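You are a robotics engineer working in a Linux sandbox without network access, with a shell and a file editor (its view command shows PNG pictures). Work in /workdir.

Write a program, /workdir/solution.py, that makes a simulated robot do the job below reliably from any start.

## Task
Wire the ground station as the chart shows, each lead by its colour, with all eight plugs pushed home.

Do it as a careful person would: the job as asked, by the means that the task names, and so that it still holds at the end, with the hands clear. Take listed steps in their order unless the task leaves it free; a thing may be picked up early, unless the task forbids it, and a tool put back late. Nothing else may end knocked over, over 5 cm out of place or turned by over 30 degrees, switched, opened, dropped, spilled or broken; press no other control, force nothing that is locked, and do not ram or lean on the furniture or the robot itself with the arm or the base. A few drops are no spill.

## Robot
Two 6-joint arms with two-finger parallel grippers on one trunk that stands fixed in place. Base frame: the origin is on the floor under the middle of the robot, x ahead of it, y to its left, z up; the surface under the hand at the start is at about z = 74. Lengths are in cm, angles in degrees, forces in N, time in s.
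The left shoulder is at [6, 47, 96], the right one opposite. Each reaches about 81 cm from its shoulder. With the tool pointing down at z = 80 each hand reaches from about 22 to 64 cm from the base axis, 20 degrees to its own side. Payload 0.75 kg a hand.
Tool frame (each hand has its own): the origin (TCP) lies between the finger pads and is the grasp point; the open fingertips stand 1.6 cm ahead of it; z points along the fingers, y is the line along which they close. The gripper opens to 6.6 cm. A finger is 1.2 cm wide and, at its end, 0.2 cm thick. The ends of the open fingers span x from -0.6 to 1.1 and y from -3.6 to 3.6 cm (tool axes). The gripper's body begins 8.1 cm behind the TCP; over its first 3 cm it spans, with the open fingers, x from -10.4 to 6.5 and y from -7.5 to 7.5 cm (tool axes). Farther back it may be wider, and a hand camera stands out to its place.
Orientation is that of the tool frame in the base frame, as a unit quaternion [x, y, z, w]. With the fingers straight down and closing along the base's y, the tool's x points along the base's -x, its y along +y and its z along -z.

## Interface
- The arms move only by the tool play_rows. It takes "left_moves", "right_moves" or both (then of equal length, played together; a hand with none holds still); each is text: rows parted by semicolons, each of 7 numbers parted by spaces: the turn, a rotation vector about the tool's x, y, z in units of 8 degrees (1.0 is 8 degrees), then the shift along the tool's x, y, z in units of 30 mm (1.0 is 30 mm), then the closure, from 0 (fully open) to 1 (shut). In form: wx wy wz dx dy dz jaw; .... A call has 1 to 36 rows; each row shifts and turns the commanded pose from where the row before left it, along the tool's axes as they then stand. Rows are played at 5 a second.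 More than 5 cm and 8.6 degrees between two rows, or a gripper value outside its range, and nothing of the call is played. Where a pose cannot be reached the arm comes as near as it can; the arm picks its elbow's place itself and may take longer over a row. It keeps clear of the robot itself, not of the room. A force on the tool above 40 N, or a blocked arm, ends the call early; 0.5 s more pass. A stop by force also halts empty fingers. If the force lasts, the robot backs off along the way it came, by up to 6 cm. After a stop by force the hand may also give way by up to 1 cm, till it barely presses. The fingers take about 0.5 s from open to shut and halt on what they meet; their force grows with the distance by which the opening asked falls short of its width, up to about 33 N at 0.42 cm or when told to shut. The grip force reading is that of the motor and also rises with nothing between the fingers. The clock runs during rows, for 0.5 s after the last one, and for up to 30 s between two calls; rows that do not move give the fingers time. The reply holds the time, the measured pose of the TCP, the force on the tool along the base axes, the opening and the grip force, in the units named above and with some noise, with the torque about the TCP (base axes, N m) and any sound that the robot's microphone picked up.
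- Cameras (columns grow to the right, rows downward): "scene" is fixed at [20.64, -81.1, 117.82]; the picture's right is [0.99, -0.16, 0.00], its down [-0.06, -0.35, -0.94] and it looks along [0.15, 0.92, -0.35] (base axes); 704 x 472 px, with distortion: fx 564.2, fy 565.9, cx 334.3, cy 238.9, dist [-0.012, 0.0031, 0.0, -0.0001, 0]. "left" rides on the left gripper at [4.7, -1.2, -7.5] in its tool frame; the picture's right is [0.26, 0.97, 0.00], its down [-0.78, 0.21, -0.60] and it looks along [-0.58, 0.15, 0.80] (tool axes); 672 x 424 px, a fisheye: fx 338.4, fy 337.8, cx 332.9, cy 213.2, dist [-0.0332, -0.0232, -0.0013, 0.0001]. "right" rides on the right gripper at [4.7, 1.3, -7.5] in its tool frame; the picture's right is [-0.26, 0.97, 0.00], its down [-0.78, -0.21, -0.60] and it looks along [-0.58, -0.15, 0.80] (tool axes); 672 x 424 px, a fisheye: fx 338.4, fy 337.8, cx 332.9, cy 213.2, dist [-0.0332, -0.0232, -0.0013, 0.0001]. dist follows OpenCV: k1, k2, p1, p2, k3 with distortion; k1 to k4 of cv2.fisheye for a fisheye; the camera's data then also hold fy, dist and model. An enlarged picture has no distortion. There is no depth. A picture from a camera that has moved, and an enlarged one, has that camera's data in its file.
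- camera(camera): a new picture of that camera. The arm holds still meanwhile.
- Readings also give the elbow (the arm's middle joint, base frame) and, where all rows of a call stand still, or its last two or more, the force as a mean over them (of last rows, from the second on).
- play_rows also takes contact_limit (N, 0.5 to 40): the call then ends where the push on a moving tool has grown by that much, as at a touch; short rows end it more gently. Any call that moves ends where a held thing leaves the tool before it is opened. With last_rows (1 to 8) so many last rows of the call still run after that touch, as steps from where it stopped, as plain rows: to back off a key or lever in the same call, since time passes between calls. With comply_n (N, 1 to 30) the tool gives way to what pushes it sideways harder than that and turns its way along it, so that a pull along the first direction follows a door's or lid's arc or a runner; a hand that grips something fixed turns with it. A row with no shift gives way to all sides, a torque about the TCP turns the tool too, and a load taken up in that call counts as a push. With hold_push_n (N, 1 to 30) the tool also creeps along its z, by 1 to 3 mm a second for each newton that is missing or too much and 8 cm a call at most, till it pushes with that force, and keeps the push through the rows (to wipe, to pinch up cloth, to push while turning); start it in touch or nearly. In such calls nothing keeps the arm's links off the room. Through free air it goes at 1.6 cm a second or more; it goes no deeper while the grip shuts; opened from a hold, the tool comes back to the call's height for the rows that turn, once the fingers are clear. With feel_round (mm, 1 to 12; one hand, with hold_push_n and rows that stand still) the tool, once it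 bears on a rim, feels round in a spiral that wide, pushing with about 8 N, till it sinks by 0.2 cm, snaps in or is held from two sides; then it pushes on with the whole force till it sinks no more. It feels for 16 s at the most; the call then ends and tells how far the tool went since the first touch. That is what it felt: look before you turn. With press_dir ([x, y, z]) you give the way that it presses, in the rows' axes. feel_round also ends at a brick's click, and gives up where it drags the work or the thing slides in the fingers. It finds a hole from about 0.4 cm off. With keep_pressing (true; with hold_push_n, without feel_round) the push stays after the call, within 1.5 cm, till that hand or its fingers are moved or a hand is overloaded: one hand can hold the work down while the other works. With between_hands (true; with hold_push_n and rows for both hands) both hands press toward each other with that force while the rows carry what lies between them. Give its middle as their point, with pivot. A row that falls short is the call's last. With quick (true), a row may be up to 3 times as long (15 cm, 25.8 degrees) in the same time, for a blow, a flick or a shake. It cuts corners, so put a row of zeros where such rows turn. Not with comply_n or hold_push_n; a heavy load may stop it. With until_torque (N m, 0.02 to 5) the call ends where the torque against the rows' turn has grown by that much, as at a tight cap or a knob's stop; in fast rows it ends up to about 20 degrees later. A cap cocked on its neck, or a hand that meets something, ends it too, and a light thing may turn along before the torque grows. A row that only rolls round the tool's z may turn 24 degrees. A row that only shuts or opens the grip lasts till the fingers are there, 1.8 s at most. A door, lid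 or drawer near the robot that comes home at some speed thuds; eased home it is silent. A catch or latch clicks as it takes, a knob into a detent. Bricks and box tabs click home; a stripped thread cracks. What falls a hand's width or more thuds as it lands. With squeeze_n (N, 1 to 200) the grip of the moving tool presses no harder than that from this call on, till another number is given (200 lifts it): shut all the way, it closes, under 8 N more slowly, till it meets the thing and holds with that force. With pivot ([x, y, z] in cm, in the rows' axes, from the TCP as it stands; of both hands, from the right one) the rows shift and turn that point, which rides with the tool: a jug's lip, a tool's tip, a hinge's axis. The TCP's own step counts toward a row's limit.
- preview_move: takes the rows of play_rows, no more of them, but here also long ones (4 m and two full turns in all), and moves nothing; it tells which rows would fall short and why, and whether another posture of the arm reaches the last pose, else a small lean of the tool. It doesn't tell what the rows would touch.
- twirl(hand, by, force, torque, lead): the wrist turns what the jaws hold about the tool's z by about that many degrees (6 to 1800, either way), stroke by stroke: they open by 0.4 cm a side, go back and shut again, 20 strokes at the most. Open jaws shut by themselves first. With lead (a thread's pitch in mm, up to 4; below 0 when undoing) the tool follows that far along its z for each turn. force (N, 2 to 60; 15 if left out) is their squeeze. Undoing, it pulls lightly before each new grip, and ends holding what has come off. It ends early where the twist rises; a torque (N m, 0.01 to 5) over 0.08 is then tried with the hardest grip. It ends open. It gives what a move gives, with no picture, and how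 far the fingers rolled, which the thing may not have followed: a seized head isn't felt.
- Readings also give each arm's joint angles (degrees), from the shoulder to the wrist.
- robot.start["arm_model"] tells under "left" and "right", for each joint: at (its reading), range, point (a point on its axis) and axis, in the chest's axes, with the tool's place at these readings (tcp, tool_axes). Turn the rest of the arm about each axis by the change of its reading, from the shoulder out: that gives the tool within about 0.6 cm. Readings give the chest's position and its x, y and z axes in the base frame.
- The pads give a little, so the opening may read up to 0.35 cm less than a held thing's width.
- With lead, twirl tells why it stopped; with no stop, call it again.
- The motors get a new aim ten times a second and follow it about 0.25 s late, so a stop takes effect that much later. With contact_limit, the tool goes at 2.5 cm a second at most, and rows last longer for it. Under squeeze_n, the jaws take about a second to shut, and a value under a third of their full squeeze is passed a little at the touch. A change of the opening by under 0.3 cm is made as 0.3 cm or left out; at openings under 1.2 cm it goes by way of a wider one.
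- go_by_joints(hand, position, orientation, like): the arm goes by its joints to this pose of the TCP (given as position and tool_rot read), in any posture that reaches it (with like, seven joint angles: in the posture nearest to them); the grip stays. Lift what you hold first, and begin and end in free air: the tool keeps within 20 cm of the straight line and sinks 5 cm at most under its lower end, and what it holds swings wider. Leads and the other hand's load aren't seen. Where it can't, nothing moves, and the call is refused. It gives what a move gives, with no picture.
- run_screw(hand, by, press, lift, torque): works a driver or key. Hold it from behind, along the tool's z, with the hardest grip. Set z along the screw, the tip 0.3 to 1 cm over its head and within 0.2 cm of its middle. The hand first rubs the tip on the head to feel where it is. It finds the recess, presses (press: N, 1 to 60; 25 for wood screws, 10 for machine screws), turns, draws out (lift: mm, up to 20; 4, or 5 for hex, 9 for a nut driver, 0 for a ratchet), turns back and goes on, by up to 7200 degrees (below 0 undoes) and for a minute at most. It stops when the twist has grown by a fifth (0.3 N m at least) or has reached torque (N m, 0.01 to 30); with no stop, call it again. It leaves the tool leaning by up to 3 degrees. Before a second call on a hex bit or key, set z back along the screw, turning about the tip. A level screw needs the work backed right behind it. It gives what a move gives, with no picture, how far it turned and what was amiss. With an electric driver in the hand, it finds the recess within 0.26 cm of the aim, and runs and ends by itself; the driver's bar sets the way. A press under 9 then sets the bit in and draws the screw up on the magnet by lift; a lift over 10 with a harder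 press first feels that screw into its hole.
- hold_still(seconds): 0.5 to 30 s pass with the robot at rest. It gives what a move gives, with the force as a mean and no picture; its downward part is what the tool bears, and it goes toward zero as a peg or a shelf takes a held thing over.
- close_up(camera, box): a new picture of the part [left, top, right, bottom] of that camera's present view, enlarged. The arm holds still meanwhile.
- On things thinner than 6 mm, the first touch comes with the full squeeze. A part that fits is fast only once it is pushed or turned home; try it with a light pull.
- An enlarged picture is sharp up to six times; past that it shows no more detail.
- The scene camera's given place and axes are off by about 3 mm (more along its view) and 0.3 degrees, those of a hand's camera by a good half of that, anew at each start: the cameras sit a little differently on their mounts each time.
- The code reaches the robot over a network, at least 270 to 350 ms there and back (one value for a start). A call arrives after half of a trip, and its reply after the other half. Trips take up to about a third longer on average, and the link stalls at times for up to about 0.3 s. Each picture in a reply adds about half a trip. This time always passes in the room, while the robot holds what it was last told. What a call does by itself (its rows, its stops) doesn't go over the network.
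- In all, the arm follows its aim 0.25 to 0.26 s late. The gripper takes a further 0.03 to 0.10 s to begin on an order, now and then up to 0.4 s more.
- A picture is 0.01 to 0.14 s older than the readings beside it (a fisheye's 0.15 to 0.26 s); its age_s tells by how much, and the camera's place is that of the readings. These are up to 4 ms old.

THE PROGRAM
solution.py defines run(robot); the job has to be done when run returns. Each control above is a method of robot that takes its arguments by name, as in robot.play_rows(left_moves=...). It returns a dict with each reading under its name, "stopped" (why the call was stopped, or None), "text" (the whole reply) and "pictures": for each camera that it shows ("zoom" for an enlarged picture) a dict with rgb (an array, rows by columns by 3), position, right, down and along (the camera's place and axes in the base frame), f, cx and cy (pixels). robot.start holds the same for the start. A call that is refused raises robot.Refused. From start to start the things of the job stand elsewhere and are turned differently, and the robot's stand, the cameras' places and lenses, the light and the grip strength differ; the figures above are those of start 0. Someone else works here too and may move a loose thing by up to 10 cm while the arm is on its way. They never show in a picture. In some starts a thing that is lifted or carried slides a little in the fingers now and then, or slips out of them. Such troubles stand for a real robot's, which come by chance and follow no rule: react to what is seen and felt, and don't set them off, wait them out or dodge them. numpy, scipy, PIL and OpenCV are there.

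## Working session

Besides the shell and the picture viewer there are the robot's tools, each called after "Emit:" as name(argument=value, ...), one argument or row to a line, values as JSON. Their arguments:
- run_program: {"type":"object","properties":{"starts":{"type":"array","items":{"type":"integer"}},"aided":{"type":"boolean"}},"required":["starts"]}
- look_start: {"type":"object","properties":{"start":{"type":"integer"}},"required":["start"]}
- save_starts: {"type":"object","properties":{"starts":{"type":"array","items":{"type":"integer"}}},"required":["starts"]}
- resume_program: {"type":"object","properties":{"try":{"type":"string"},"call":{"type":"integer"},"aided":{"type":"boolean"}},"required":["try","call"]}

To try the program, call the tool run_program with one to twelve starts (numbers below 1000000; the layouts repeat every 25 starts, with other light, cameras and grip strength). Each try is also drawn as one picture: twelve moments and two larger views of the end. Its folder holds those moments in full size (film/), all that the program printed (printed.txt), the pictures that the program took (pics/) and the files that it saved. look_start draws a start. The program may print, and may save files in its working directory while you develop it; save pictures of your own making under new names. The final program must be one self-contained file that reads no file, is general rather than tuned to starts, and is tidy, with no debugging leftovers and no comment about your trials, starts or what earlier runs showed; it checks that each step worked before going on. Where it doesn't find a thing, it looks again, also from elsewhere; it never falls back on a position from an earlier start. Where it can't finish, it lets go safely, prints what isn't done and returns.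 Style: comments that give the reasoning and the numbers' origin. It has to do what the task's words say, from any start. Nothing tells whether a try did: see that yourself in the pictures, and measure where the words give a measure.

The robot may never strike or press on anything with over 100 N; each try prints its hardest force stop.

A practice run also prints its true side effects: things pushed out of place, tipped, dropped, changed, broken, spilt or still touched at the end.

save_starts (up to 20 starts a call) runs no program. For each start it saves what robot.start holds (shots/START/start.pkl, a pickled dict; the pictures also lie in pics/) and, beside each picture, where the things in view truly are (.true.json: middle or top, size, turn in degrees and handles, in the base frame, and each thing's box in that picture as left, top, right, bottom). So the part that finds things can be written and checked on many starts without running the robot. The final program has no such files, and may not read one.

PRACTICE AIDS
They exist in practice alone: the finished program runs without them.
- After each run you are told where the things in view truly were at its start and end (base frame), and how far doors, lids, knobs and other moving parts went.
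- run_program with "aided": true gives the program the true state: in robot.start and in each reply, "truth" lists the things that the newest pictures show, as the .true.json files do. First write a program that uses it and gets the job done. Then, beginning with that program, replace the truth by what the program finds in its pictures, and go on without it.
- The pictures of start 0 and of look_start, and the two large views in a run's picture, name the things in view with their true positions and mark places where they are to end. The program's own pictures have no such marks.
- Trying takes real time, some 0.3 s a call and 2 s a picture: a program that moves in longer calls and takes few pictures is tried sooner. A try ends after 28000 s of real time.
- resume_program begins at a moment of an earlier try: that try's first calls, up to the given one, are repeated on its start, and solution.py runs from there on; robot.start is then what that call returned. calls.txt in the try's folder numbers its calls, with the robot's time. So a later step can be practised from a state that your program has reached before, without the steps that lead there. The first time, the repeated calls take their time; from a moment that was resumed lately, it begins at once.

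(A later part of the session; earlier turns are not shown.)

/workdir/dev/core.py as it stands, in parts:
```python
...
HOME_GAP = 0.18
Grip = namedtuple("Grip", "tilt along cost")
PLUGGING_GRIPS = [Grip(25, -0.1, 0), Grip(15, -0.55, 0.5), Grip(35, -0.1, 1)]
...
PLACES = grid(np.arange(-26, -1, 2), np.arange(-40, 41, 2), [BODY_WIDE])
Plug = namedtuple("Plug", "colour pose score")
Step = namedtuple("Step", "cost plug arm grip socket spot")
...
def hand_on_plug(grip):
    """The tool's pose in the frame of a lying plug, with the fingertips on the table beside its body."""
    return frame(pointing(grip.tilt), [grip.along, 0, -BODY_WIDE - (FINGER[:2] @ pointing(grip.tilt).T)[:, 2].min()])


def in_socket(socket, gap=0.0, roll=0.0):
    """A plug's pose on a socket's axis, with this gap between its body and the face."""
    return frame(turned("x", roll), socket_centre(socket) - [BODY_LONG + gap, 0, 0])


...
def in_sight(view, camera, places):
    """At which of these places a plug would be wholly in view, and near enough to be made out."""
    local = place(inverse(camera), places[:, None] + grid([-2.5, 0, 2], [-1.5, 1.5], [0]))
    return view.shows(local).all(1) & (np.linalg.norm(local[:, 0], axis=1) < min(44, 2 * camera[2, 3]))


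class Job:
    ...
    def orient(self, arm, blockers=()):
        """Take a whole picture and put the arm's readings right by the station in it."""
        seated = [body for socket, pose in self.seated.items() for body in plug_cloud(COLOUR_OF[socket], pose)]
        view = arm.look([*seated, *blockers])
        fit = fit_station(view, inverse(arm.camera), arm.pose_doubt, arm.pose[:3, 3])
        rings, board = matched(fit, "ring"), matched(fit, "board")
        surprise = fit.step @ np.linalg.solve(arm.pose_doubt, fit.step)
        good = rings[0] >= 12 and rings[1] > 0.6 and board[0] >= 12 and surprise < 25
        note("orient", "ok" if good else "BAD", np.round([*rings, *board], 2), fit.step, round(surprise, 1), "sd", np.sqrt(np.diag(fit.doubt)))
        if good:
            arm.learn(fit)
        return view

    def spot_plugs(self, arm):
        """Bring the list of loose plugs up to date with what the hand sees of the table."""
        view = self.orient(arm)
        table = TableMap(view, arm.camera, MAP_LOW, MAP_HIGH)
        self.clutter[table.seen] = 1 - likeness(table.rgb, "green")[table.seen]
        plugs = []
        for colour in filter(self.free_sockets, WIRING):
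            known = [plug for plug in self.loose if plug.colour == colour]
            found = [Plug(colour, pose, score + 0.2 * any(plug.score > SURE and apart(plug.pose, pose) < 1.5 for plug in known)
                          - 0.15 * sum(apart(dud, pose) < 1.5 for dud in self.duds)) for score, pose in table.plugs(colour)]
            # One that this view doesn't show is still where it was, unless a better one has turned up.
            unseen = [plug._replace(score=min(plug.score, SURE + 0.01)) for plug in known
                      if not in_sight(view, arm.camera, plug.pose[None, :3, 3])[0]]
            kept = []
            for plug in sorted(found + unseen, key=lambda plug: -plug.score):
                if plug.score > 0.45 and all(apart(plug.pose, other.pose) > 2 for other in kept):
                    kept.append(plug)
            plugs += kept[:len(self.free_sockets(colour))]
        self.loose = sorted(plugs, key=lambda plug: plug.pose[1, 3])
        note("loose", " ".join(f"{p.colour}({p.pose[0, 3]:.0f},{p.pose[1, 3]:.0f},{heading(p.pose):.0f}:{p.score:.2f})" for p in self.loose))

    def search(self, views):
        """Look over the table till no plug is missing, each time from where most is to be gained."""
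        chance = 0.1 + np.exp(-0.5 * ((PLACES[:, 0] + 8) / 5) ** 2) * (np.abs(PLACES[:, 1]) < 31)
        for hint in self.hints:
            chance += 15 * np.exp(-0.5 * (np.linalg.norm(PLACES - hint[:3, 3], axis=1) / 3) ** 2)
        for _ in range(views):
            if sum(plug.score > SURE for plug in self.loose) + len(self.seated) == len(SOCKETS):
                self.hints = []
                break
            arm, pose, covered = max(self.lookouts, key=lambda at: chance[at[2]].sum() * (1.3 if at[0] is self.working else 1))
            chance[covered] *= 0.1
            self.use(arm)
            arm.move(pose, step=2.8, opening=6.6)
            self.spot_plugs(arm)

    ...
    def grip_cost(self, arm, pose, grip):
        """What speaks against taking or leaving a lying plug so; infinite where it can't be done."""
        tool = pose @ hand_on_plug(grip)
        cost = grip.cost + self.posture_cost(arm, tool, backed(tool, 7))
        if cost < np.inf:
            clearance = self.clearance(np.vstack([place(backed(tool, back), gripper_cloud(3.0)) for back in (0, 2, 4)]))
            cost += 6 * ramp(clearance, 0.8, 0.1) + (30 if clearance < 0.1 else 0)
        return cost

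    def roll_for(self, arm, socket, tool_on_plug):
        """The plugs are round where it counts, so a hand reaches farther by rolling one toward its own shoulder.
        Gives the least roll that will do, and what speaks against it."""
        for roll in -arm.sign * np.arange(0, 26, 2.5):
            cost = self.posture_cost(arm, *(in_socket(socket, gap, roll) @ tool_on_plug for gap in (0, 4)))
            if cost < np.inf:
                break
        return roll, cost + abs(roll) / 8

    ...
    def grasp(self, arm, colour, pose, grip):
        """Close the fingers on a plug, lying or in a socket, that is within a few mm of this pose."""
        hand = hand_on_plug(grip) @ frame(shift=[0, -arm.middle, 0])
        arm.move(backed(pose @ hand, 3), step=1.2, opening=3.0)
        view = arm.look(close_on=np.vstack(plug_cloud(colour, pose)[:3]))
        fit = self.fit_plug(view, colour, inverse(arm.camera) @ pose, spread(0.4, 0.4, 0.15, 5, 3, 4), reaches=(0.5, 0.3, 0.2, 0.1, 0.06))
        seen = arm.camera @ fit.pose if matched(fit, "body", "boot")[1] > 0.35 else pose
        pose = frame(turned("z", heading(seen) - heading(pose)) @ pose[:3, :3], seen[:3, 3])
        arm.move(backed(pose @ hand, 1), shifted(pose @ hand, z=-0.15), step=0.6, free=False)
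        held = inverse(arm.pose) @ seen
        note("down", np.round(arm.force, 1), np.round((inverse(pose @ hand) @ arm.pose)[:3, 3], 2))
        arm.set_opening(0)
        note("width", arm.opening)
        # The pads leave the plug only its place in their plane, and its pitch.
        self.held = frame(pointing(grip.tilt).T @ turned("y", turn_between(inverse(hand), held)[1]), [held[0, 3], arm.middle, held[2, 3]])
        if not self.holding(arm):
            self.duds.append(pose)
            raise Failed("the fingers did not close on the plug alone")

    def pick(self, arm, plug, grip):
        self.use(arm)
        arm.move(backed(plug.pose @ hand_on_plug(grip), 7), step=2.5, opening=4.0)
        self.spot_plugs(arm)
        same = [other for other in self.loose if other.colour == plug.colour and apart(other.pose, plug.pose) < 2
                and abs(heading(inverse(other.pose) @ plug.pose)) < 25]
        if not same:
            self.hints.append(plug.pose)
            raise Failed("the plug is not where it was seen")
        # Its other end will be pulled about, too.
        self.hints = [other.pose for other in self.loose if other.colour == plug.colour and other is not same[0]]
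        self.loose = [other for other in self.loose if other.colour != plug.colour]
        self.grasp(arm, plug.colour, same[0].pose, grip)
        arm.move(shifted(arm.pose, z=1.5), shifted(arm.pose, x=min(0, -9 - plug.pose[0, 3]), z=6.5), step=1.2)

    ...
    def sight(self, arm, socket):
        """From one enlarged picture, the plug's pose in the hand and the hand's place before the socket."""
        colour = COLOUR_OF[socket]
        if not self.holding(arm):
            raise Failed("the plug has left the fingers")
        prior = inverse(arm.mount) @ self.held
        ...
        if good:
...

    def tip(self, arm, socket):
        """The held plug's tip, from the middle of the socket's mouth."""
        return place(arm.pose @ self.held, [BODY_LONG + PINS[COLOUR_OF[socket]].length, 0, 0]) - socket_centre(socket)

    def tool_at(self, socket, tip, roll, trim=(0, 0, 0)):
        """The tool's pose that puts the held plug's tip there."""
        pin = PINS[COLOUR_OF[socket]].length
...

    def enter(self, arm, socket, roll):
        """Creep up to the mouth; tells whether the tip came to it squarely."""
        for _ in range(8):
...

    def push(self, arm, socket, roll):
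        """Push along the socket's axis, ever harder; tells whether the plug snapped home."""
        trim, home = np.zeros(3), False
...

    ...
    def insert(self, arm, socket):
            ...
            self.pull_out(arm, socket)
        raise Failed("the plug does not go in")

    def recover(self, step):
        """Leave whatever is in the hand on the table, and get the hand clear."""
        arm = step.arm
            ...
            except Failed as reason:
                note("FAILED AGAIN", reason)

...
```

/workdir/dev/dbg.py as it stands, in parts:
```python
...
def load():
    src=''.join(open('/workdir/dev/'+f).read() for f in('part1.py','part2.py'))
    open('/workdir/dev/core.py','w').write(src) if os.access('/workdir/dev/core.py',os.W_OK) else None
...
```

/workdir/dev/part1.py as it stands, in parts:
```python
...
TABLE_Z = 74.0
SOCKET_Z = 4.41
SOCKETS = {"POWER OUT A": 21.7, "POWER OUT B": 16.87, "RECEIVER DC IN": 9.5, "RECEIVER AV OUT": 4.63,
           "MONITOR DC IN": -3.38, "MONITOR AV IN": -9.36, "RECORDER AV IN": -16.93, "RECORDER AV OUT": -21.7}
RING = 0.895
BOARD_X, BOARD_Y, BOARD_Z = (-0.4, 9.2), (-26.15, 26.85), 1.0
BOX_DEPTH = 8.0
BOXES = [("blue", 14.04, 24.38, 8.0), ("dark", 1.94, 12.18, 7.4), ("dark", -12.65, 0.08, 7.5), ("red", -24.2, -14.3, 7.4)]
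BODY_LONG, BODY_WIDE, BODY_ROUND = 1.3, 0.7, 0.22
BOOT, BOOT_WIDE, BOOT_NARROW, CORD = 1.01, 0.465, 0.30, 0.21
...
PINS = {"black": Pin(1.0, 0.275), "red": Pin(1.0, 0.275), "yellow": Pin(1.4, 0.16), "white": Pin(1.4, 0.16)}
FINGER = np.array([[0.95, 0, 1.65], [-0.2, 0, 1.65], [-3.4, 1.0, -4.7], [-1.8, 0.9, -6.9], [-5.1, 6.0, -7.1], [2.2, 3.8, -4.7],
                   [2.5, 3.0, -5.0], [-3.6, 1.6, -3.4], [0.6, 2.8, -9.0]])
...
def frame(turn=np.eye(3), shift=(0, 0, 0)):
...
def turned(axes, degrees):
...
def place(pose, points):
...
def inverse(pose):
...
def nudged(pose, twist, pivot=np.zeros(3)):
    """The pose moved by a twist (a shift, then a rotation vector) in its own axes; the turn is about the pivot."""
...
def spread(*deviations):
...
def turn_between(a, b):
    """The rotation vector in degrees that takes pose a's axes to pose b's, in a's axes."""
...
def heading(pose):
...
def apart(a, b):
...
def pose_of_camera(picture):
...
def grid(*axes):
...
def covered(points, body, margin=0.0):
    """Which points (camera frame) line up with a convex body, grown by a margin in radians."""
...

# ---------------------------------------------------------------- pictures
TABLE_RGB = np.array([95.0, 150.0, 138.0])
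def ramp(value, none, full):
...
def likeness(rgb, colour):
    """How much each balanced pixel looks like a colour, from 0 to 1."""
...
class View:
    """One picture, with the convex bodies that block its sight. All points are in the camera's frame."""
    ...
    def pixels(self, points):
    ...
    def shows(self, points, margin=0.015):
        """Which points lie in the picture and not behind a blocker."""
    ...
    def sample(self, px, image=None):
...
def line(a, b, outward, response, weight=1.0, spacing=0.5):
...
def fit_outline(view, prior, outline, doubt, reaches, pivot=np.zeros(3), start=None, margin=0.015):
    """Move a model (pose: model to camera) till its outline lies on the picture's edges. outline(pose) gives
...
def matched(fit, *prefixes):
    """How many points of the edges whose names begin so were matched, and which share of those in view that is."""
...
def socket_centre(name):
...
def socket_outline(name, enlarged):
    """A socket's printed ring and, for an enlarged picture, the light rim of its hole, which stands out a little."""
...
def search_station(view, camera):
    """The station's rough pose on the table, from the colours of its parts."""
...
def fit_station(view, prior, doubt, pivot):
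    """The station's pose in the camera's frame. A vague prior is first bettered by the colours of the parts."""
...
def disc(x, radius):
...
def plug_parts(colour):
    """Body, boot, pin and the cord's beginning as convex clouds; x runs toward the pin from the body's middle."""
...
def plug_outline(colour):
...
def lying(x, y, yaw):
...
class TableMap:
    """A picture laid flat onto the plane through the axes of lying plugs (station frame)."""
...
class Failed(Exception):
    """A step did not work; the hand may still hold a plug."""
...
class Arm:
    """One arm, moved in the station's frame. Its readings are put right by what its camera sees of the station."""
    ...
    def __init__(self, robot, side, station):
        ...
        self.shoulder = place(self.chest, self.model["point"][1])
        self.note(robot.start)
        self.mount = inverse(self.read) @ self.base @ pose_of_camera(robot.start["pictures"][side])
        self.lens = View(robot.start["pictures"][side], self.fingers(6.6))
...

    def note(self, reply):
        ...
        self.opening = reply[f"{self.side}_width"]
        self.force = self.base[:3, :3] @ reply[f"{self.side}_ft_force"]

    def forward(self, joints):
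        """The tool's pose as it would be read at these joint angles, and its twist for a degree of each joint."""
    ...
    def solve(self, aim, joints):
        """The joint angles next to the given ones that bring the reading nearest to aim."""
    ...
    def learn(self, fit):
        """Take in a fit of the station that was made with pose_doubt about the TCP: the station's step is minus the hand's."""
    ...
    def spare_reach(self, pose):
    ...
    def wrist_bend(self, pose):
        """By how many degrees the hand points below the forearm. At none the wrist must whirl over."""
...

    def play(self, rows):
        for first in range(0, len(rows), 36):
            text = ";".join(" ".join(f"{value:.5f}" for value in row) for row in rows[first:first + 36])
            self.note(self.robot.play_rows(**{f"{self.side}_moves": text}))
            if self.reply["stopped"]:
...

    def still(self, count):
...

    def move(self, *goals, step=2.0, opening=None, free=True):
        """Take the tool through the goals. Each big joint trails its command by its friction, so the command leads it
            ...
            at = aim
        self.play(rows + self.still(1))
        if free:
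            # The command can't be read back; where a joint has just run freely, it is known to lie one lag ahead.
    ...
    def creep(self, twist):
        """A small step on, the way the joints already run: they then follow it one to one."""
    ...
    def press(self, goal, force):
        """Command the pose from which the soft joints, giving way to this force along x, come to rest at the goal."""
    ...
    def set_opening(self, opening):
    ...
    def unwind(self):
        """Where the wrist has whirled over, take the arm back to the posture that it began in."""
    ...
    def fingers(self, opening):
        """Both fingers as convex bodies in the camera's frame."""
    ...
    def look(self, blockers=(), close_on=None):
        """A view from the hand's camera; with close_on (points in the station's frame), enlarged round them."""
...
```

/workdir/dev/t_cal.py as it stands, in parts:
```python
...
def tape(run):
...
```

```bash
cd /workdir/dev; cat > part2.py <<'E'


# ---------------------------------------------------------------- hands, plugs and cords
WIRING = {"black": ("POWER OUT A", "MONITOR DC IN"), "red": ("POWER OUT B", "RECEIVER DC IN"),
          "yellow": ("RECEIVER AV OUT", "RECORDER AV IN"), "white": ("MONITOR AV IN", "RECORDER AV OUT")}
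COLOUR_OF = {socket: colour for colour, sockets in WIRING.items() for socket in sockets}
MATE = {socket: mate for sockets in WIRING.values() for socket, mate in (sockets, sockets[::-1])}
CORD_LENGTH = 38.0
SURE = 0.68
HOME_GAP = 0.2
RELAY, BURIAL = 12, 20
Grip = namedtuple("Grip", "tilt along cost")
PLUGGING_GRIPS = [Grip(25, -0.1, 0), Grip(15, -0.55, 0.5), Grip(35, -0.1, 1)]
GRIPS = PLUGGING_GRIPS + [Grip(0, 0.3, 2), Grip(-25, 0.6, 4)]
MAP_LOW, MAP_HIGH = (-30, -44), (4, 44)
PLACES = grid(np.arange(-26, -1, 2), np.arange(-40, 41, 2), [BODY_WIDE])
STATION_BOXES = [([BOARD_X[0], BOARD_Y[0], -9], [BOARD_X[1], BOARD_Y[1], BOARD_Z]), ([4, BOARD_Y[0], 0], [30, BOARD_Y[1], 11]),
                 *(([0, low, 0], [BOX_DEPTH, high, top]) for _, low, high, top in BOXES)]
Plug = namedtuple("Plug", "colour pose score")
Seat = namedtuple("Seat", "pose arm grip")
Step = namedtuple("Step", "cost plug arm grip socket spot source", defaults=(None, None, None))


def shifted(pose, x=0.0, y=0.0, z=0.0):
    return frame(pose[:3, :3], pose[:3, 3] + [x, y, z])


def backed(pose, distance):
    return pose @ frame(shift=[0, 0, -distance])


def pointing(tilt):
    return turned("y", 180 - tilt)


@cache
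def hand_on_plug(grip):
    """The tool's pose in the frame of a lying plug, with the fingertips on the table beside its body."""
    return frame(pointing(grip.tilt), [grip.along, 0, -BODY_WIDE - (FINGER[:2] @ pointing(grip.tilt).T)[:, 2].min()])


def in_socket(socket, gap=0.0, roll=0.0):
    """A plug's pose on a socket's axis, with this gap between its body and the face."""
    return frame(turned("x", roll), socket_centre(socket) - [BODY_LONG + gap, 0, 0])


def plug_cloud(colour, pose):
    return [place(pose, cloud[::3]) for cloud in plug_parts(colour).values()]


def plug_box(socket):
    return socket_centre(socket) - [4.5, 0.8, 0.8], socket_centre(socket) + 0.8


@cache
def gripper_cloud(opening):
    finger = np.vstack([np.linspace(a, b, 8) for a, b in combinations(FINGER, 2)]) + [0, opening / 2, 0]
    return np.vstack([finger, finger * [1, -1, 1], grid(np.linspace(-10.4, 6.5, 10), np.linspace(-7.5, 7.5, 9), [-8.1])])


@cache
def gripper_sweep(grip):
    """The open gripper on its way down to a plug, in the plug's frame."""
    return np.vstack([place(backed(hand_on_plug(grip), back), gripper_cloud(3.0)) for back in (0, 2, 4)])


def clearance(points, boxes):
    """How far these points stay from the boxes, up to 1 cm."""
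    low, high = np.array(boxes).transpose(1, 0, 2)[:, :, None]
    points = points[((points > low.min(0) - 1) & (points < high.max(0) + 1)).all(1)]
    return np.linalg.norm(points - np.clip(points, low, high), axis=-1).min(initial=1.0)


def cord_between(a, b):
    """Where a cord will run, seen from above, in steps of 1 cm: it is stiff enough to leave both plugs straight backward."""
    t = np.linspace(0, 1, 41)[:, None]
    for bulge in range(30, 0, -2):
        p, q, r, s = (place(end, [-BODY_LONG - BOOT - back, 0, 0])[:2] for end, back in ((a, 0), (a, bulge), (b, bulge), (b, 0)))
        points = (1 - t) ** 3 * p + 3 * (1 - t) ** 2 * t * q + 3 * (1 - t) * t ** 2 * r + t ** 3 * s
        run = np.cumsum(np.linalg.norm(np.diff(points, axis=0, prepend=points[:1]), axis=1))
        if run[-1] < CORD_LENGTH:
            break
    return np.stack([np.interp(np.arange(CORD_LENGTH), run, part) for part in points.T], 1)


def cover(pose, plug, end):
    """From 0 to 1, how surely a plug's half of its cord comes between fingers that take another plug at this pose.
    The farther along the cord, the less well its course is known."""
    run = np.arange(19)
    cord = cord_between(plug, shifted(plug, -30) if end is None else end)[run]
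    local = place(inverse(pose), np.column_stack([cord, 0 * run]))[:, :2]
    distance = np.linalg.norm(local - np.clip(local, [-3, 0], [1, 0]), axis=1)
    return (ramp(distance, 3.2 + 0.12 * run, 1.8 + 0.04 * run) * np.interp(run, [10, 18], [1, 0.6])).max()


def hindrance(pose, socket, end):
    """From 0 to 1, how much a plug in this socket, with its cord running to the pose end, bars a plug that lies at pose."""
    room = clearance(place(pose, gripper_sweep(PLUGGING_GRIPS[0])), [plug_box(socket)])
    return max(cover(pose, in_socket(socket), end), ramp(room, 1.0, 0.3))


def in_sight(view, camera, places):
    """At which of these places a plug would be wholly in view, and near enough to be made out."""
    local = place(inverse(camera), places[:, None] + grid([-2.5, 0, 2], [-1.5, 1.5], [0]))
    return view.shows(local).all(1) & (np.linalg.norm(local[:, 0], axis=1) < min(44, 2 * camera[2, 3]))


def posture_cost(arm, *tools):
    if min(arm.spare_reach(tool) for tool in tools) < 0:
        return np.inf
    bend = min(arm.wrist_bend(tool) for tool in tools)
    return 4 * ramp(bend, 16, 6) + (40 if bend < 5 else 0)


def roll_for(arm, socket, tool_on_plug):
    """The plugs are round where it counts, so a hand reaches farther by rolling one toward its own shoulder.
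    Gives the least roll that will do, and what speaks against it."""
    for roll in -arm.sign * np.arange(0, 26, 2.5):
        cost = posture_cost(arm, *(in_socket(socket, gap, roll) @ tool_on_plug for gap in (0, 4)))
        if cost < np.inf:
            break
    return roll, cost + abs(roll) / 8


@cache
def socket_cost(arm, grip, socket):
    return roll_for(arm, socket, hand_on_plug(grip))[1]


# ---------------------------------------------------------------- what to do next
class Bench:
    """What is known of the leads, and which step is the best one from there."""

    def __init__(self, arms):
        self.arms, self.loose, self.seated, self.failures = arms, [], {}, Counter()
        self.clutter = np.zeros(np.round(np.subtract(MAP_HIGH, MAP_LOW) / TableMap.CELL).astype(int), np.float32)

    def free_sockets(self, colour):
        return [socket for socket in WIRING[colour] if socket not in self.seated]

    def other_end(self, plug):
        ends = [other.pose for other in self.loose if other.colour == plug.colour and other is not plug]
        return next(iter(ends + [self.seated[socket].pose for socket in WIRING[plug.colour] if socket in self.seated]), None)

    def grip_cost(self, arm, pose, grip):
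        """What speaks against taking or leaving a lying plug so; infinite where it can't be done."""
        tool = pose @ hand_on_plug(grip)
        cost = grip.cost + posture_cost(arm, tool, backed(tool, 7))
        if cost < np.inf:
            room = clearance(place(pose, gripper_sweep(grip)), STATION_BOXES + [plug_box(socket) for socket in self.seated])
            cost += 6 * ramp(room, 0.8, 0.1) + (30 if room < 0.1 else 0)
        return cost

    def direct_steps(self, plug):
        """For each socket that it can go straight into, the best way to take a plug there."""
        steps = []
        for arm, grip in product(self.arms, PLUGGING_GRIPS):
            sockets = [socket for socket in self.free_sockets(plug.colour) if socket_cost(arm, grip, socket) < np.inf]
            cost = self.grip_cost(arm, plug.pose, grip) if sockets else np.inf
            steps += [Step(cost + socket_cost(arm, grip, socket) + 3 * self.failures[socket, arm, grip], plug, arm, grip, socket)
                      for socket in sockets if cost < np.inf]
        return {step.socket: step for step in sorted(steps, key=lambda step: -step.cost)}

    def best_order(self, plugs):
        """Seated cords arch over the table, and a plug under one can't be taken out. Gives the cost of the best
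        order in which to seat these plugs, its first plug and socket, and how much that step bars each plug."""
        direct = [self.direct_steps(plug) for plug in plugs]
        ends = {colour: [k for k, plug in enumerate(plugs) if plug.colour == colour] for colour in WIRING}

        @cache
        def barred_by(k, socket, end):
            return hindrance(plugs[k].pose, socket, None if end is None else in_socket(end) if end in SOCKETS else plugs[end].pose)

        def barred(k, filled, left):
            return max((barred_by(k, socket, MATE[socket] if MATE[socket] in filled else
                                  next((end for end in ends[COLOUR_OF[socket]] if end in left), None)) for socket in filled), default=0)

        @cache
        def step_cost(k, socket, end):
            cost = min(direct[k][socket].cost if socket in direct[k] else np.inf, RELAY)
            if end is not None:
                # Ends that change sides put a loop into the cord, and a far socket drags the other end along.
                cost += 3 * ((plugs[k].pose[1, 3] - plugs[end].pose[1, 3]) * (SOCKETS[socket] - SOCKETS[MATE[socket]]) < 0)
                cost += 0.5 * max(0, apart(in_socket(socket), plugs[end].pose) - 26)
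            return cost

        @cache
        def rest(filled, left):
            # A lead with one end in lies less surely than one with both.
            half_done = 0.3 * sum(MATE[socket] not in filled for socket in filled)
            return min(((half_done + BURIAL * barred(k, filled, left) + rest(filled | {socket}, left - {k})[0]
                         + step_cost(k, socket, next((end for end in ends[plugs[k].colour] if end in left - {k}), None)), k, socket)
                        for k in left for socket in WIRING[plugs[k].colour] if socket not in filled), default=(0, None, None))

        filled, left = frozenset(self.seated), frozenset(range(len(plugs)))
        cost, first, socket = rest(filled, left)
        before = [barred(k, filled, left) for k in range(len(plugs))]
        after = [0 if k == first else barred(k, filled | {socket}, left - {first}) for k in range(len(plugs))]
        return cost, first, direct[first].get(socket), before, after

    def spots(self, plug, arm, grip):
        """Places a hand's width apart at which this arm could leave the plug, best first, each with what speaks against it."""
        clutter, end = cv2.blur(self.clutter, (45, 50)), self.other_end(plug)
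        others = [other.pose for other in self.loose if other is not plug]
        spots = []
        for x, y, yaw in grid(np.arange(-21, -7, 2), np.arange(-30, 28, 1.5), [0] if grip.tilt >= 0 else [-80, 80]):
            spot = lying(x, y, yaw)
            cost = 20 * clutter[tuple(((spot[:2, 3] - MAP_LOW) / TableMap.CELL).astype(int))] + posture_cost(arm, spot @ hand_on_plug(grip))
            cost += 12 * ramp(min((apart(spot, other) for other in others), default=9), 6, 2) + 0.05 * apart(spot, plug.pose)
            span = 0 if end is None else apart(spot, end)
            if cost < np.inf and apart(spot, plug.pose) > 4 and span < 31:
                spots.append((cost + 0.5 * max(0, span - 24), spot))
        kept = []
        for cost, spot in sorted(spots, key=lambda spot: spot[0]):
            if len(kept) < 30 and all(apart(spot, other) > 3.5 for _, other in kept):
                kept.append((cost, spot))
        return [(cost + self.grip_cost(arm, spot, grip) + 6 * sum(cover(other, spot, end) for other in others), spot) for cost, spot in kept]

    def best_relay(self, plug, arm, grip, cost=0.0):
        """The step that leaves a plug where the rest of the job goes best; its cost includes that of the rest."""
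        others = [other for other in self.loose if other is not plug and other.score > SURE]
        steps = [Step(cost + spot_cost + self.best_order(others + [plug._replace(pose=spot)])[0], plug, arm, grip, spot=spot)
                 for spot_cost, spot in self.spots(plug, arm, grip) if spot_cost < 60]
        return min(steps, key=lambda step: step.cost, default=None)

    def choose(self):
        plugs = [plug for plug in self.loose if plug.score > SURE] or [max(self.loose, key=lambda plug: plug.score)]
        total, first, direct, before, after = self.best_order(plugs)
        movers = [k for k in range(len(plugs)) if after[k] > before[k] + 0.25]
        note("order", round(total, 1), plugs[first].colour, round(plugs[first].pose[1, 3]), direct and (direct.socket, round(direct.cost, 1)), np.round(before, 1), np.round(after, 1))
        if direct and direct.cost < RELAY and not movers:
            return direct
        relays = []
        for k, arm in product([first, *movers], self.arms):
            cost, grip = min((self.grip_cost(arm, plugs[k].pose, grip) + 3 * self.failures[plugs[k].colour, arm, grip], grip) for grip in GRIPS)
            if cost < np.inf:
                relays.append(self.best_relay(plugs[k], arm, grip, cost + BURIAL * before[k]))
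        relay = min(filter(None, relays), key=lambda step: step.cost, default=None)
        note("relay", relay and round(relay.cost, 1))
        return relay if not direct or relay and relay.cost < total + max(0, direct.cost - RELAY) else direct


# ---------------------------------------------------------------- the job
class Job:
    def __init__(self, robot):
        self.robot = robot
        station = self.find_station()
        self.arms = [Arm(robot, side, station) for side in ("right", "left")]
        self.bench = Bench(self.arms)
        self.arm, self.step, self.held, self.in_the_way = None, None, None, None
        self.hints, self.duds, self.unchecked = [], [], []
        poses = [frame(pointing(0), at) for at in grid([-24, -19, -14, -10], np.arange(-30, 31, 6), [24])]
        self.lookouts = [(arm, pose, in_sight(arm.lens, pose @ arm.mount, PLACES))
                         for arm in self.arms for pose in poses if arm.spare_reach(pose) > 0 and arm.wrist_bend(pose) > 10]

    # ------------------------------------------------------------ looking
    def find_station(self):
        picture = self.robot.start["pictures"]["scene"]
        view, camera = View(picture), pose_of_camera(picture)
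        prior = inverse(camera) @ search_station(view, camera)
        fit = fit_station(view, prior, spread(2, 2, 0.4, 0.4, 0.4, 0.4), inverse(prior)[:3, 3])
        station = camera @ fit.pose
        note("station", station[:3, 3], round(heading(station), 1), matched(fit, "ring"), matched(fit, "board", "box"))
        return frame(turned("z", heading(station)), [*station[:2, 3], TABLE_Z])

    def park(self, arm):
        arm.move(arm.base @ frame(pointing(0), [30, 36 * arm.sign, TABLE_Z + 26]), step=2.8)

    def use(self, arm):
        if arm is not self.arm:
            self.park(self.arms[self.arms[0] is arm])
            self.arm = arm

    def orient(self, blockers=()):
        """Take a whole picture and put the arm's readings right by the station in it."""
        arm = self.arm
        seated = [body for socket, seat in self.bench.seated.items() for body in plug_cloud(COLOUR_OF[socket], seat.pose)]
        view = arm.look([*seated, *blockers])
        fit = fit_station(view, inverse(arm.camera), arm.pose_doubt, arm.pose[:3, 3])
        rings, board = matched(fit, "ring"), matched(fit, "board")
        surprise = fit.step @ np.linalg.solve(arm.pose_doubt, fit.step)
        good = rings[0] >= 12 and rings[1] > 0.6 and board[0] >= 12 and surprise < 25
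        note("orient", "ok" if good else "BAD", np.round([*rings, *board], 2), fit.step, round(surprise, 1), "sd", np.sqrt(np.diag(fit.doubt)))
        if good:
            arm.learn(fit)
        return view

    def spot_plugs(self):
        """Bring the list of loose plugs up to date with what the hand sees of the table."""
        view, bench = self.orient(), self.bench
        table = TableMap(view, self.arm.camera, MAP_LOW, MAP_HIGH)
        bench.clutter[table.seen] = 1 - likeness(table.rgb, "green")[table.seen]
        plugs = []
        for colour in filter(bench.free_sockets, WIRING):
            known = [plug for plug in bench.loose if plug.colour == colour]
            found = [Plug(colour, pose, score + 0.2 * any(plug.score > SURE and apart(plug.pose, pose) < 1.5 for plug in known)
                          - 0.15 * sum(apart(dud, pose) < 1.5 for dud in self.duds)) for score, pose in table.plugs(colour)]
            # One that this view doesn't show is still where it was, unless a better one has turned up.
            unseen = [plug._replace(score=min(plug.score, SURE + 0.01)) for plug in known
                      if not in_sight(view, self.arm.camera, plug.pose[None, :3, 3])[0]]
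            kept = []
            for plug in sorted(found + unseen, key=lambda plug: -plug.score):
                if plug.score > 0.45 and all(apart(plug.pose, other.pose) > 2 for other in kept):
                    kept.append(plug)
            plugs += kept[:len(bench.free_sockets(colour))]
        bench.loose = sorted(plugs, key=lambda plug: plug.pose[1, 3])
        note("loose", " ".join(f"{p.colour}({p.pose[0, 3]:.0f},{p.pose[1, 3]:.0f},{heading(p.pose):.0f}:{p.score:.2f})" for p in bench.loose))

    def search(self):
        """Look over the table till no plug is missing, each time from where most is to be gained."""
        chance = 0.1 + np.exp(-0.5 * ((PLACES[:, 0] + 8) / 5) ** 2) * (np.abs(PLACES[:, 1]) < 31)
        for hint in self.hints:
            chance += 15 * np.exp(-0.5 * (np.linalg.norm(PLACES - hint[:3, 3], axis=1) / 3) ** 2)
        lookouts = list(self.lookouts)
        for views in range(16):
            found = sum(plug.score > SURE for plug in self.bench.loose)
            if found + len(self.bench.seated) == len(SOCKETS):
                self.hints = []
                break
            if found and views >= 6:
                break
            gains = [chance[seen].sum() * (1.3 if arm is self.arm else 1) for arm, _, seen in lookouts]
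            arm, pose, seen = lookouts.pop(np.argmax(gains))
            chance[seen] *= 0.1
            self.use(arm)
            arm.move(pose, step=2.8, opening=6.6)
            self.spot_plugs()

    def fit_plug(self, view, colour, prior, doubt, starts=np.zeros((1, 6)), reaches=(0.3, 0.2, 0.15, 0.1, 0.07, 0.05, 0.04)):
        """The best of the fits from several beginnings, and which share of the plug's outline it matches."""
        fits = [(fit_outline(view, prior, plug_outline(colour), doubt, reaches, start=start, margin=None), fit_outline.last) for start in starts]
        fit, last = max(fits, key=lambda fit: matched(fit[0])[0] - 2 * fit[0].step @ np.linalg.solve(doubt, fit[0].step))
        SHOW(view, last)
        note("plug", list(fit.shares.values()), fit.step)
        return fit, matched(fit, "body", "boot")[1]

    def cord_across(self, view, colour, pose):
        """The socket whose cord, in this enlarged view, runs over a lying plug or hangs beside it between the fingers."""
        to_camera = inverse(self.arm.camera)
        zone = place(pose, grid(np.arange(-2.3, 1.4, 0.1), np.arange(-2, 2, 0.1), [BODY_WIDE]))
        zone = place(to_camera, zone[zone[:, 0] < -1.2])
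        zone = zone[view.shows(zone)]
        on_plug = np.any([covered(zone, body, 0.012) for body in plug_cloud(colour, to_camera @ pose)], 0)
        for socket in sorted(self.bench.seated, key=lambda socket: abs(SOCKETS[socket] - pose[1, 3])) if len(zone) else ():
            area = 0.01 * (likeness(view.sample(view.pixels(zone)), COLOUR_OF[socket]) > 0.5)
            over, beside = area[on_plug].sum() * (COLOUR_OF[socket] != colour), area[~on_plug].sum() * (pose[0, 3] > -14)
            end = in_socket(MATE[socket]) if MATE[socket] in self.bench.seated else None
            if over > 0.3 or beside > 0.7 and hindrance(pose, socket, end) > 0.2:
                note("SNAG", socket, over, beside)
                return socket
        return None

    def check(self, socket):
        """Look at a seated plug from close by; gives the step that puts it right if it isn't home."""
        colour, seat = COLOUR_OF[socket], self.bench.seated[socket]
        self.use(seat.arm)
        seat.arm.move(backed(seat.pose @ hand_on_plug(seat.grip), 6), step=2.0, opening=4.0)
        self.orient()
        view = seat.arm.look(close_on=np.vstack(plug_cloud(colour, seat.pose)[:2]))
        # One that has come loose stands off the face and droops.
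        starts = [[-gap, 0, -0.03 * droop, 0, -droop, 0] for gap, droop in ((0, 0), (0.35, 0), (0.7, 5), (0.7, 12), (1.1, 12), (1.1, 25))]
        fit, share = self.fit_plug(view, colour, inverse(seat.arm.camera) @ seat.pose, spread(0.6, 0.1, 0.2, 5, 8, 3), starts)
        note("gap", socket, round(-fit.step[0], 2), round(share, 2))
        if share > 0.3 and -fit.step[0] < HOME_GAP:
            return None
        pose = shifted(seat.pose, *fit.step[:3]) if share > 0.3 else seat.pose
        return Step(0, Plug(colour, pose, 1), seat.arm, seat.grip, socket, source=socket)

    # ------------------------------------------------------------ handling
    def holding(self):
        return self.held is not None and 1.1 < self.arm.opening < 1.5

    def grasp(self, colour, pose):
        """Close the fingers on a plug, lying or in a socket, that is within a few mm of this pose."""
        arm, grip = self.arm, self.step.grip
        hand = hand_on_plug(grip) @ frame(shift=[0, -arm.middle, 0])
        arm.move(backed(pose @ hand, 3), step=1.2, opening=3.0, wary=True)
        view = arm.look(close_on=np.vstack(plug_cloud(colour, pose)[:3]))
        fit, share = self.fit_plug(view, colour, inverse(arm.camera) @ pose, spread(0.4, 0.4, 0.15, 5, 3, 4), reaches=(0.5, 0.3, 0.2, 0.1, 0.06))
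        seen = arm.camera @ fit.pose if share > 0.35 else pose
        pose = frame(turned("z", heading(seen) - heading(pose)) @ pose[:3, :3], seen[:3, 3])
        self.in_the_way = None if self.step.source else self.cord_across(view, colour, pose)
        if self.in_the_way:
            raise Failed("a cord runs over the plug")
        arm.move(backed(pose @ hand, 1), shifted(pose @ hand, z=-0.15), step=0.6, free=False, wary=True)
        held = inverse(arm.pose) @ seen
        note("down", np.round(arm.force, 1), np.round((inverse(pose @ hand) @ arm.pose)[:3, 3], 2))
        arm.set_opening(0)
        note("width", arm.opening)
        # The pads leave the plug only its place in their plane, and its pitch.
        self.held = frame(pointing(grip.tilt).T @ turned("y", turn_between(inverse(hand), held)[1]), [held[0, 3], arm.middle, held[2, 3]])
        if not self.holding():
            self.duds.append(pose)
            raise Failed("the fingers did not close on the plug alone")

    def pick(self, plug):
        arm, bench, grip = self.arm, self.bench, self.step.grip
        arm.move(backed(plug.pose @ hand_on_plug(grip), 7), step=2.5, opening=4.0)
        self.spot_plugs()
        same = [other for other in bench.loose if other.colour == plug.colour and apart(other.pose, plug.pose) < 2
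                and abs(heading(inverse(other.pose) @ plug.pose)) < 25]
        if not same:
            self.hints.append(plug.pose)
            raise Failed("the plug is not where it was seen")
        sweep = place(same[0].pose, gripper_sweep(grip))
        self.in_the_way = next((socket for socket in bench.seated if clearance(sweep, [plug_box(socket)]) < 0.05), None)
        if self.in_the_way:
            raise Failed("a seated plug leaves the fingers no room")
        self.grasp(plug.colour, same[0].pose)
        self.forget(plug.colour)
        arm.move(shifted(arm.pose, z=1.5), shifted(arm.pose, x=min(0, -9 - plug.pose[0, 3]), z=6.5), step=1.2)

    def forget(self, colour):
        """A lead that is handled moves at both ends, so these have to be looked for anew."""
        self.hints += [plug.pose for plug in self.bench.loose if plug.colour == colour]
        self.bench.loose = [plug for plug in self.bench.loose if plug.colour != colour]

    def unplug(self, plug, socket):
        self.arm.move(backed(plug.pose @ hand_on_plug(self.step.grip), 6), step=2.0, opening=4.0)
        self.bench.seated.pop(socket, None)
        self.orient(plug_cloud(plug.colour, plug.pose))
        self.grasp(plug.colour, plug.pose)
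        self.forget(plug.colour)
        self.pull_out(socket)
        self.arm.move(shifted(self.arm.pose, x=-2, z=2.5), step=1.2)

    def lay_down(self, spot):
        tool = spot @ inverse(self.held)
        tool = shifted(tool, z=max(0, -place(tool, FINGER[:2])[:, 2].min()))
        self.arm.move(shifted(tool, z=6.5), step=1.5)
        self.arm.move(shifted(tool, z=1), shifted(tool, z=0.05), step=0.8, free=False, wary=True)
        self.hints.append(spot)
        self.let_go()
        self.withdraw()

    def let_go(self):
        self.held = None
        self.arm.set_opening(max(2.4, self.arm.opening))
        self.arm.move(backed(self.arm.pose, 3.5), step=1.0)

    def withdraw(self):
        self.arm.move(shifted(backed(self.arm.pose, 3), x=-1, z=3), step=1.5)

    def sight(self, socket):
        """From one enlarged picture, the plug's pose in the hand and the hand's place before the socket."""
        arm, colour = self.arm, COLOUR_OF[socket]
        if not self.holding():
            raise Failed("the plug has left the fingers")
        prior = inverse(arm.mount) @ self.held
        view = arm.look(close_on=np.vstack([*plug_cloud(colour, arm.pose @ self.held)[:3], disc(0, RING) + socket_centre(socket)]))
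        # It may have slid or swivelled between the pads.
        fit, share = self.fit_plug(view, colour, prior, spread(0.4, 0.2, 0.4, 1, 6, 1.5), grid([0, -0.4, 0.4], [0], [0, -0.3, 0.3], [0], [0], [0]))
        if share < 0.4:
            fit, share = self.fit_plug(view, colour, prior, spread(0.7, 0.2, 0.5, 1, 15, 1.5), grid([0, -0.7, 0.7], [0], [0, -0.5, 0.5], [0], [0, -15, 15], [0]))
        if share > 0.3:
            self.held = arm.mount @ fit.pose
            arm.middle = self.held[1, 3]
        view.blockers += plug_cloud(colour, inverse(arm.mount) @ self.held)
        edges = socket_outline(socket, True)
        mouth = fit_outline(view, inverse(arm.camera), lambda _: edges, arm.pose_doubt, (0.3, 0.2, 0.12, 0.06, 0.06), arm.pose[:3, 3], margin=0.006)
        SHOW(view, fit_outline.last)
        surprise = mouth.step @ np.linalg.solve(arm.pose_doubt, mouth.step)
        good = matched(mouth)[0] >= 8 and matched(mouth)[1] > 0.6 and surprise < 40
        note("mouth", "ok" if good else "BAD", list(mouth.shares.values()), mouth.step, round(surprise, 1))
        if good:
            arm.learn(mouth)

    def tip(self, socket):
        """The held plug's tip, from the middle of the socket's mouth."""
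        return place(self.arm.pose @ self.held, [BODY_LONG + PINS[COLOUR_OF[socket]].length, 0, 0]) - socket_centre(socket)

    def tool_at(self, socket, tip, roll, trim=(0, 0, 0)):
        """The tool's pose that puts the held plug's tip there."""
        pin = PINS[COLOUR_OF[socket]].length
        return shifted(nudged(in_socket(socket, pin, roll), [0, 0, 0, *trim], np.array([BODY_LONG + pin, 0, 0])), *tip) @ inverse(self.held)

    def enter(self, socket):
        """Creep up to the mouth; tells whether the tip came to it squarely."""
        for _ in range(8):
            tip = self.tip(socket)
            note("creep", tip, np.round(self.arm.force, 1))
            if tip[0] > -0.12:
                return np.linalg.norm(tip[1:]) < 0.13
            self.arm.creep(np.array([0.2, *np.clip(-0.8 * tip[1:], -0.12, 0.12), 0, 0, 0]))
        return False

    def push(self, socket, roll):
        """Push along the socket's axis, ever harder; tells whether the plug snapped home."""
        arm, trim, snaps = self.arm, np.zeros(3), self.arm.sounds["snap"]
        for force in range(2, 31, 2):
            tip = self.tip(socket)
            arm.press(self.tool_at(socket, tip if tip[0] > 0.3 else [max(tip[0], 0.1), 0, 0], roll, trim), force)
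            tip, turn = self.tip(socket), turn_between(in_socket(socket, 0, roll), arm.pose @ self.held)
            trim = np.clip(trim - 0.5 * turn, -1.5, 1.5)
            note("push", force, tip, np.round(arm.force, 1), np.round(turn, 1))
            on_rim = force >= 6 and tip[0] < 0.2
            if arm.sounds["snap"] > snaps or on_rim or np.abs(tip[1:]).max() > 0.4 or np.linalg.norm(arm.force) > 35:
                break
        arm.press(arm.pose, 0)
        return arm.sounds["snap"] > snaps

    def pull_out(self, socket):
        for force in range(0, -28, -3):
            if self.tip(socket)[0] > 0.25:
                self.arm.press(self.arm.pose, force)
                note("pull", force, self.tip(socket), np.round(self.arm.force, 1))
        self.arm.move(shifted(self.arm.pose, x=-2.5), step=0.5)

    def roll_at(self, socket):
        """The roll with which the plug, as it now sits in the hand, can be pushed home."""
        roll, cost = roll_for(self.arm, socket, inverse(self.held))
        gripper = place(in_socket(socket, 0, roll) @ inverse(self.held), gripper_cloud(2 * BODY_WIDE))
        if cost == np.inf or clearance(gripper, STATION_BOXES) < 0.05:
            raise Failed("the plug sits badly in the fingers")
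        return roll

    def insert(self, socket):
        arm, roll = self.arm, self.roll_at(socket)
        arm.move(self.tool_at(socket, [-5, 0, 3], roll), self.tool_at(socket, [-3.5, 0, 0], roll), self.tool_at(socket, [-2, 0, 0], roll), step=1.5)
        self.orient(plug_cloud(COLOUR_OF[socket], arm.pose @ self.held))
        self.sight(socket)
        for _ in range(5):
            roll = self.roll_at(socket)
            arm.move(self.tool_at(socket, [-2.3, 0, 0], roll), self.tool_at(socket, [-0.8, 0, 0], roll), step=0.4)
            self.sight(socket)
            turn = turn_between(in_socket(socket, 0, roll), arm.pose @ self.held)
            if np.abs(turn[1:]).max() > 1.5 or not self.enter(socket):
                note("AGAIN", turn)
                continue
            if self.push(socket, roll):
                self.bench.seated[socket] = Seat(in_socket(socket, 0, roll), arm, self.step.grip)
                self.unchecked.append(socket)
                return self.let_go()
            note("RETRY")
            self.pull_out(socket)
        raise Failed("the plug does not go in")

    def recover(self):
        """Leave whatever is in the hand on the table, and get the hand clear."""
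        arm, step = self.arm, self.step
        for attempt in range(4):
            try:
                if self.holding() and attempt < 2:
                    for socket in {step.socket, step.source} - {None}:
                        if self.tip(socket)[0] > -1 and np.linalg.norm(self.tip(socket)[1:]) < 1:
                            self.pull_out(socket)
                    arm.move(shifted(arm.pose, x=min(0, -8 - arm.pose[0, 3])), step=0.8)
                    relay = self.bench.best_relay(step.plug._replace(pose=arm.pose @ self.held), arm, step.grip)
                    self.lay_down(relay.spot if relay else lying(*step.plug.pose[:2, 3], heading(step.plug.pose)))
                elif arm.pose[2, 3] < 8:
                    self.hints.append(shifted(arm.pose, z=BODY_WIDE - arm.pose[2, 3]))
                    self.let_go()
                    self.withdraw()
                self.held = None
                return
            except Failed as reason:
                note("FAILED AGAIN", reason)

    def next_step(self):
        """What to do now; None when all is done, or nothing more can be."""
        bench = self.bench
        if len(bench.seated) == len(SOCKETS) or any([arm.sounds.pop("pop", 0) for arm in self.arms]):
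            # Work on one plug may have loosened others.
            self.unchecked = sorted(bench.seated, key=lambda socket: -abs(SOCKETS[socket] - self.arm.pose[1, 3]))
        while self.unchecked:
            if step := self.check(self.unchecked.pop()):
                return step
        self.search()
        if source := self.in_the_way:
            seat, self.in_the_way = bench.seated.pop(source), None
            step = bench.best_relay(Plug(COLOUR_OF[source], seat.pose, 1), seat.arm, seat.grip)
            bench.seated[source] = seat
            if step:
                return step._replace(source=source)
        return bench.choose() if bench.loose else None

    def carry_out(self, step):
        note("=====", step.plug.colour, step.source or step.plug.pose[:2, 3], step.arm.side, step.grip.tilt, step.socket or step.spot[:2, 3])
        self.use(step.arm)
        if step.source:
            self.unplug(step.plug, step.source)
            self.arm.sounds.pop("pop", 0)
        else:
            self.pick(step.plug)
        if step.socket:
            self.insert(step.socket)
        else:
            self.lay_down(step.spot)

    def run(self):
        for _ in range(30):
            try:
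                self.step = None
                self.step = self.next_step()
                if self.step is None:
                    break
                self.carry_out(self.step)
            except Failed as reason:
                note("FAILED", reason)
                if self.step:
                    self.bench.failures[self.step.socket or self.step.plug.colour, self.step.arm, self.step.grip] += 1
                self.recover()
            self.arm.unwind()
        for arm in self.arms:
            self.park(arm)
        note("END", len(self.bench.seated))


def run(robot):
    Job(robot).run()
E
python - <<'E'
import re
s=open('part1.py').read()
s=s.replace('''        self.note(robot.start)
''','''        self.sounds = Counter()
        self.note(robot.start)
''')
s=s.replace('''        self.force = self.base[:3, :3] @ reply[f"{self.side}_ft_force"]
''','''        self.force = self.base[:3, :3] @ reply[f"{self.side}_ft_force"]
        self.sounds.update(sound for line in reply["text"].splitlines() if line.startswith("heard") for sound in ("snap", "pop") if sound in line)
''')
s=s.replace('''    def play(self, rows):''','''    def play(self, rows, **limits):''')
s=s.replace('''self.robot.play_rows(**{f"{self.side}_moves": text}))''','''self.robot.play_rows(**{f"{self.side}_moves": text}, **limits))''')
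s=s.replace("opening=None, free=True):","opening=None, free=True, wary=False):")
s=s.replace("        self.play(rows + self.still(1))\n        if free","        self.play(rows + self.still(1), **({\"contact_limit\": 20} if wary else {}))\n        if free")
open('part1.py','w').write(s)
E
python - <<'E'
import pickle
s=pickle.load(open('/workdir/shots/0/start.pkl','rb'));print(s.keys())
f=open('/workdir/runs/015_start1/tape.pkl','rb');L=[]
try:
    while 1:L.append(pickle.load(f))
except EOFError:pass
print(L[0].keys());print(L[228]['text']);print(L[8]['text']);print({k:v for k,v in L[36].items() if k not in('call','text')})
E
```

```text
dict_keys(['stopped', 'text', 't', 'left_position', 'left_tool_rot', 'left_ft_force', 'left_moment', 'left_width', 'left_grip_force', 'left_joint angles', 'left_elbow', 'right_position', 'right_tool_rot', 'right_ft_force', 'right_moment', 'right_width', 'right_grip_force', 'right_joint angles', 'right_elbow', 'chest position', 'chest axes', 'pictures', 'arm_model'])
dict_keys(['stopped', 'text', 't', 'left_position', 'left_tool_rot', 'left_ft_force', 'left_moment', 'left_width', 'left_grip_force', 'left_joint angles', 'left_elbow', 'right_position', 'right_tool_rot', 'right_ft_force', 'right_moment', 'right_width', 'right_grip_force', 'right_joint angles', 'right_elbow', 'chest position', 'chest axes', 'pictures', 'arm_model'])
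t: 443.8
left_position: [36.86, 10.8, 84.31]
left_tool_rot: [0.069, 0.967, -0.054, 0.239]
left_ft_force: [-0.2, -2.0, -3.2]
left_moment: [-0.04, 0.0, 0.09]
left_width: 1.28
left_grip_force: 32.8
left_joint angles: [56.9, 22.8, 0.0, 107.7, -35.0, 32.0, 75.8]
left_elbow: [15.31, 32.68, 121.4]
right_position: [29.54, -37.42, 100.0]
right_tool_rot: [0.011, 0.999, -0.031, 0.001]
right_ft_force: [1.0, 0.5, 0.6]
right_moment: [-0.02, -0.04, 0.01]
right_width: 6.55
right_grip_force: 0.0
right_joint angles: [24.7, -17.7, 0.0, 120.1, -3.3, 79.0, 26.6]
right_elbow: [2.89, -48.39, 126.38]
left joints allow a turn about the tool's z of: [250.0, -100.0]
chest position: [0.02, -0.02, 95.99]
chest axes: [[1.0, 0.0001, -0.0002], [-0.0001, 1.0, 0.0002], [0.0002, -0.0002, 1.0]]
heard: pop
stops so far: 1, the hardest at 40 N
stopped in row 13 (left hand): the force on the tool passed its limit at 40 N (the readings are from after the stop); the commanded pose is now the measured one
taken
{'stopped': None, 't': 68.1, 'left_position': [43.63, 21.13, 79.69], 'left_tool_rot': [0.018, 0.994, 0.004, 0.109], 'left_ft_force': [-20.1, 2.7, -1.2], 'left_mean force': [-19.9, 2.28, -0.24], 'left_moment': [0.0, 0.3, -0.13], 'left_width': 1.28, 'left_grip_force': 32.9, 'left_joint angles': [37.9, 29.3, 0.0, 102.6, -12.5, 39.0, 44.9], 'left_elbow': [21.67, 34.81, 119.2], 'right_position': [29.61, -37.01, 100.91], 'right_tool_rot': [0.008, 1.0, -0.026, 0.006], 'right_ft_force': [0.3, 0.5, 0.4], 'right_mean force': [0.97, 0.85, -0.21], 'right_moment': [0.01, 0.0, -0.03], 'right_width': 6.61, 'right_grip_force': 0.0, 'right_joint angles': [25.3, -18.0, 0.0, 118.6, -3.0, 80.2, 26.7], 'right_elbow': [2.72, -48.5, 126.42], "left joints allow a turn about the tool's z of": [220.0, -130.0], 'chest position': [-0.02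, -0.01, 95.99], 'chest axes': [[1.0, 0.0, 0.0002], [0.0, 1.0, 0.0], [-0.0002, 0.0, 1.0]], 'heard': 'snap', 'pictures': {}}
```

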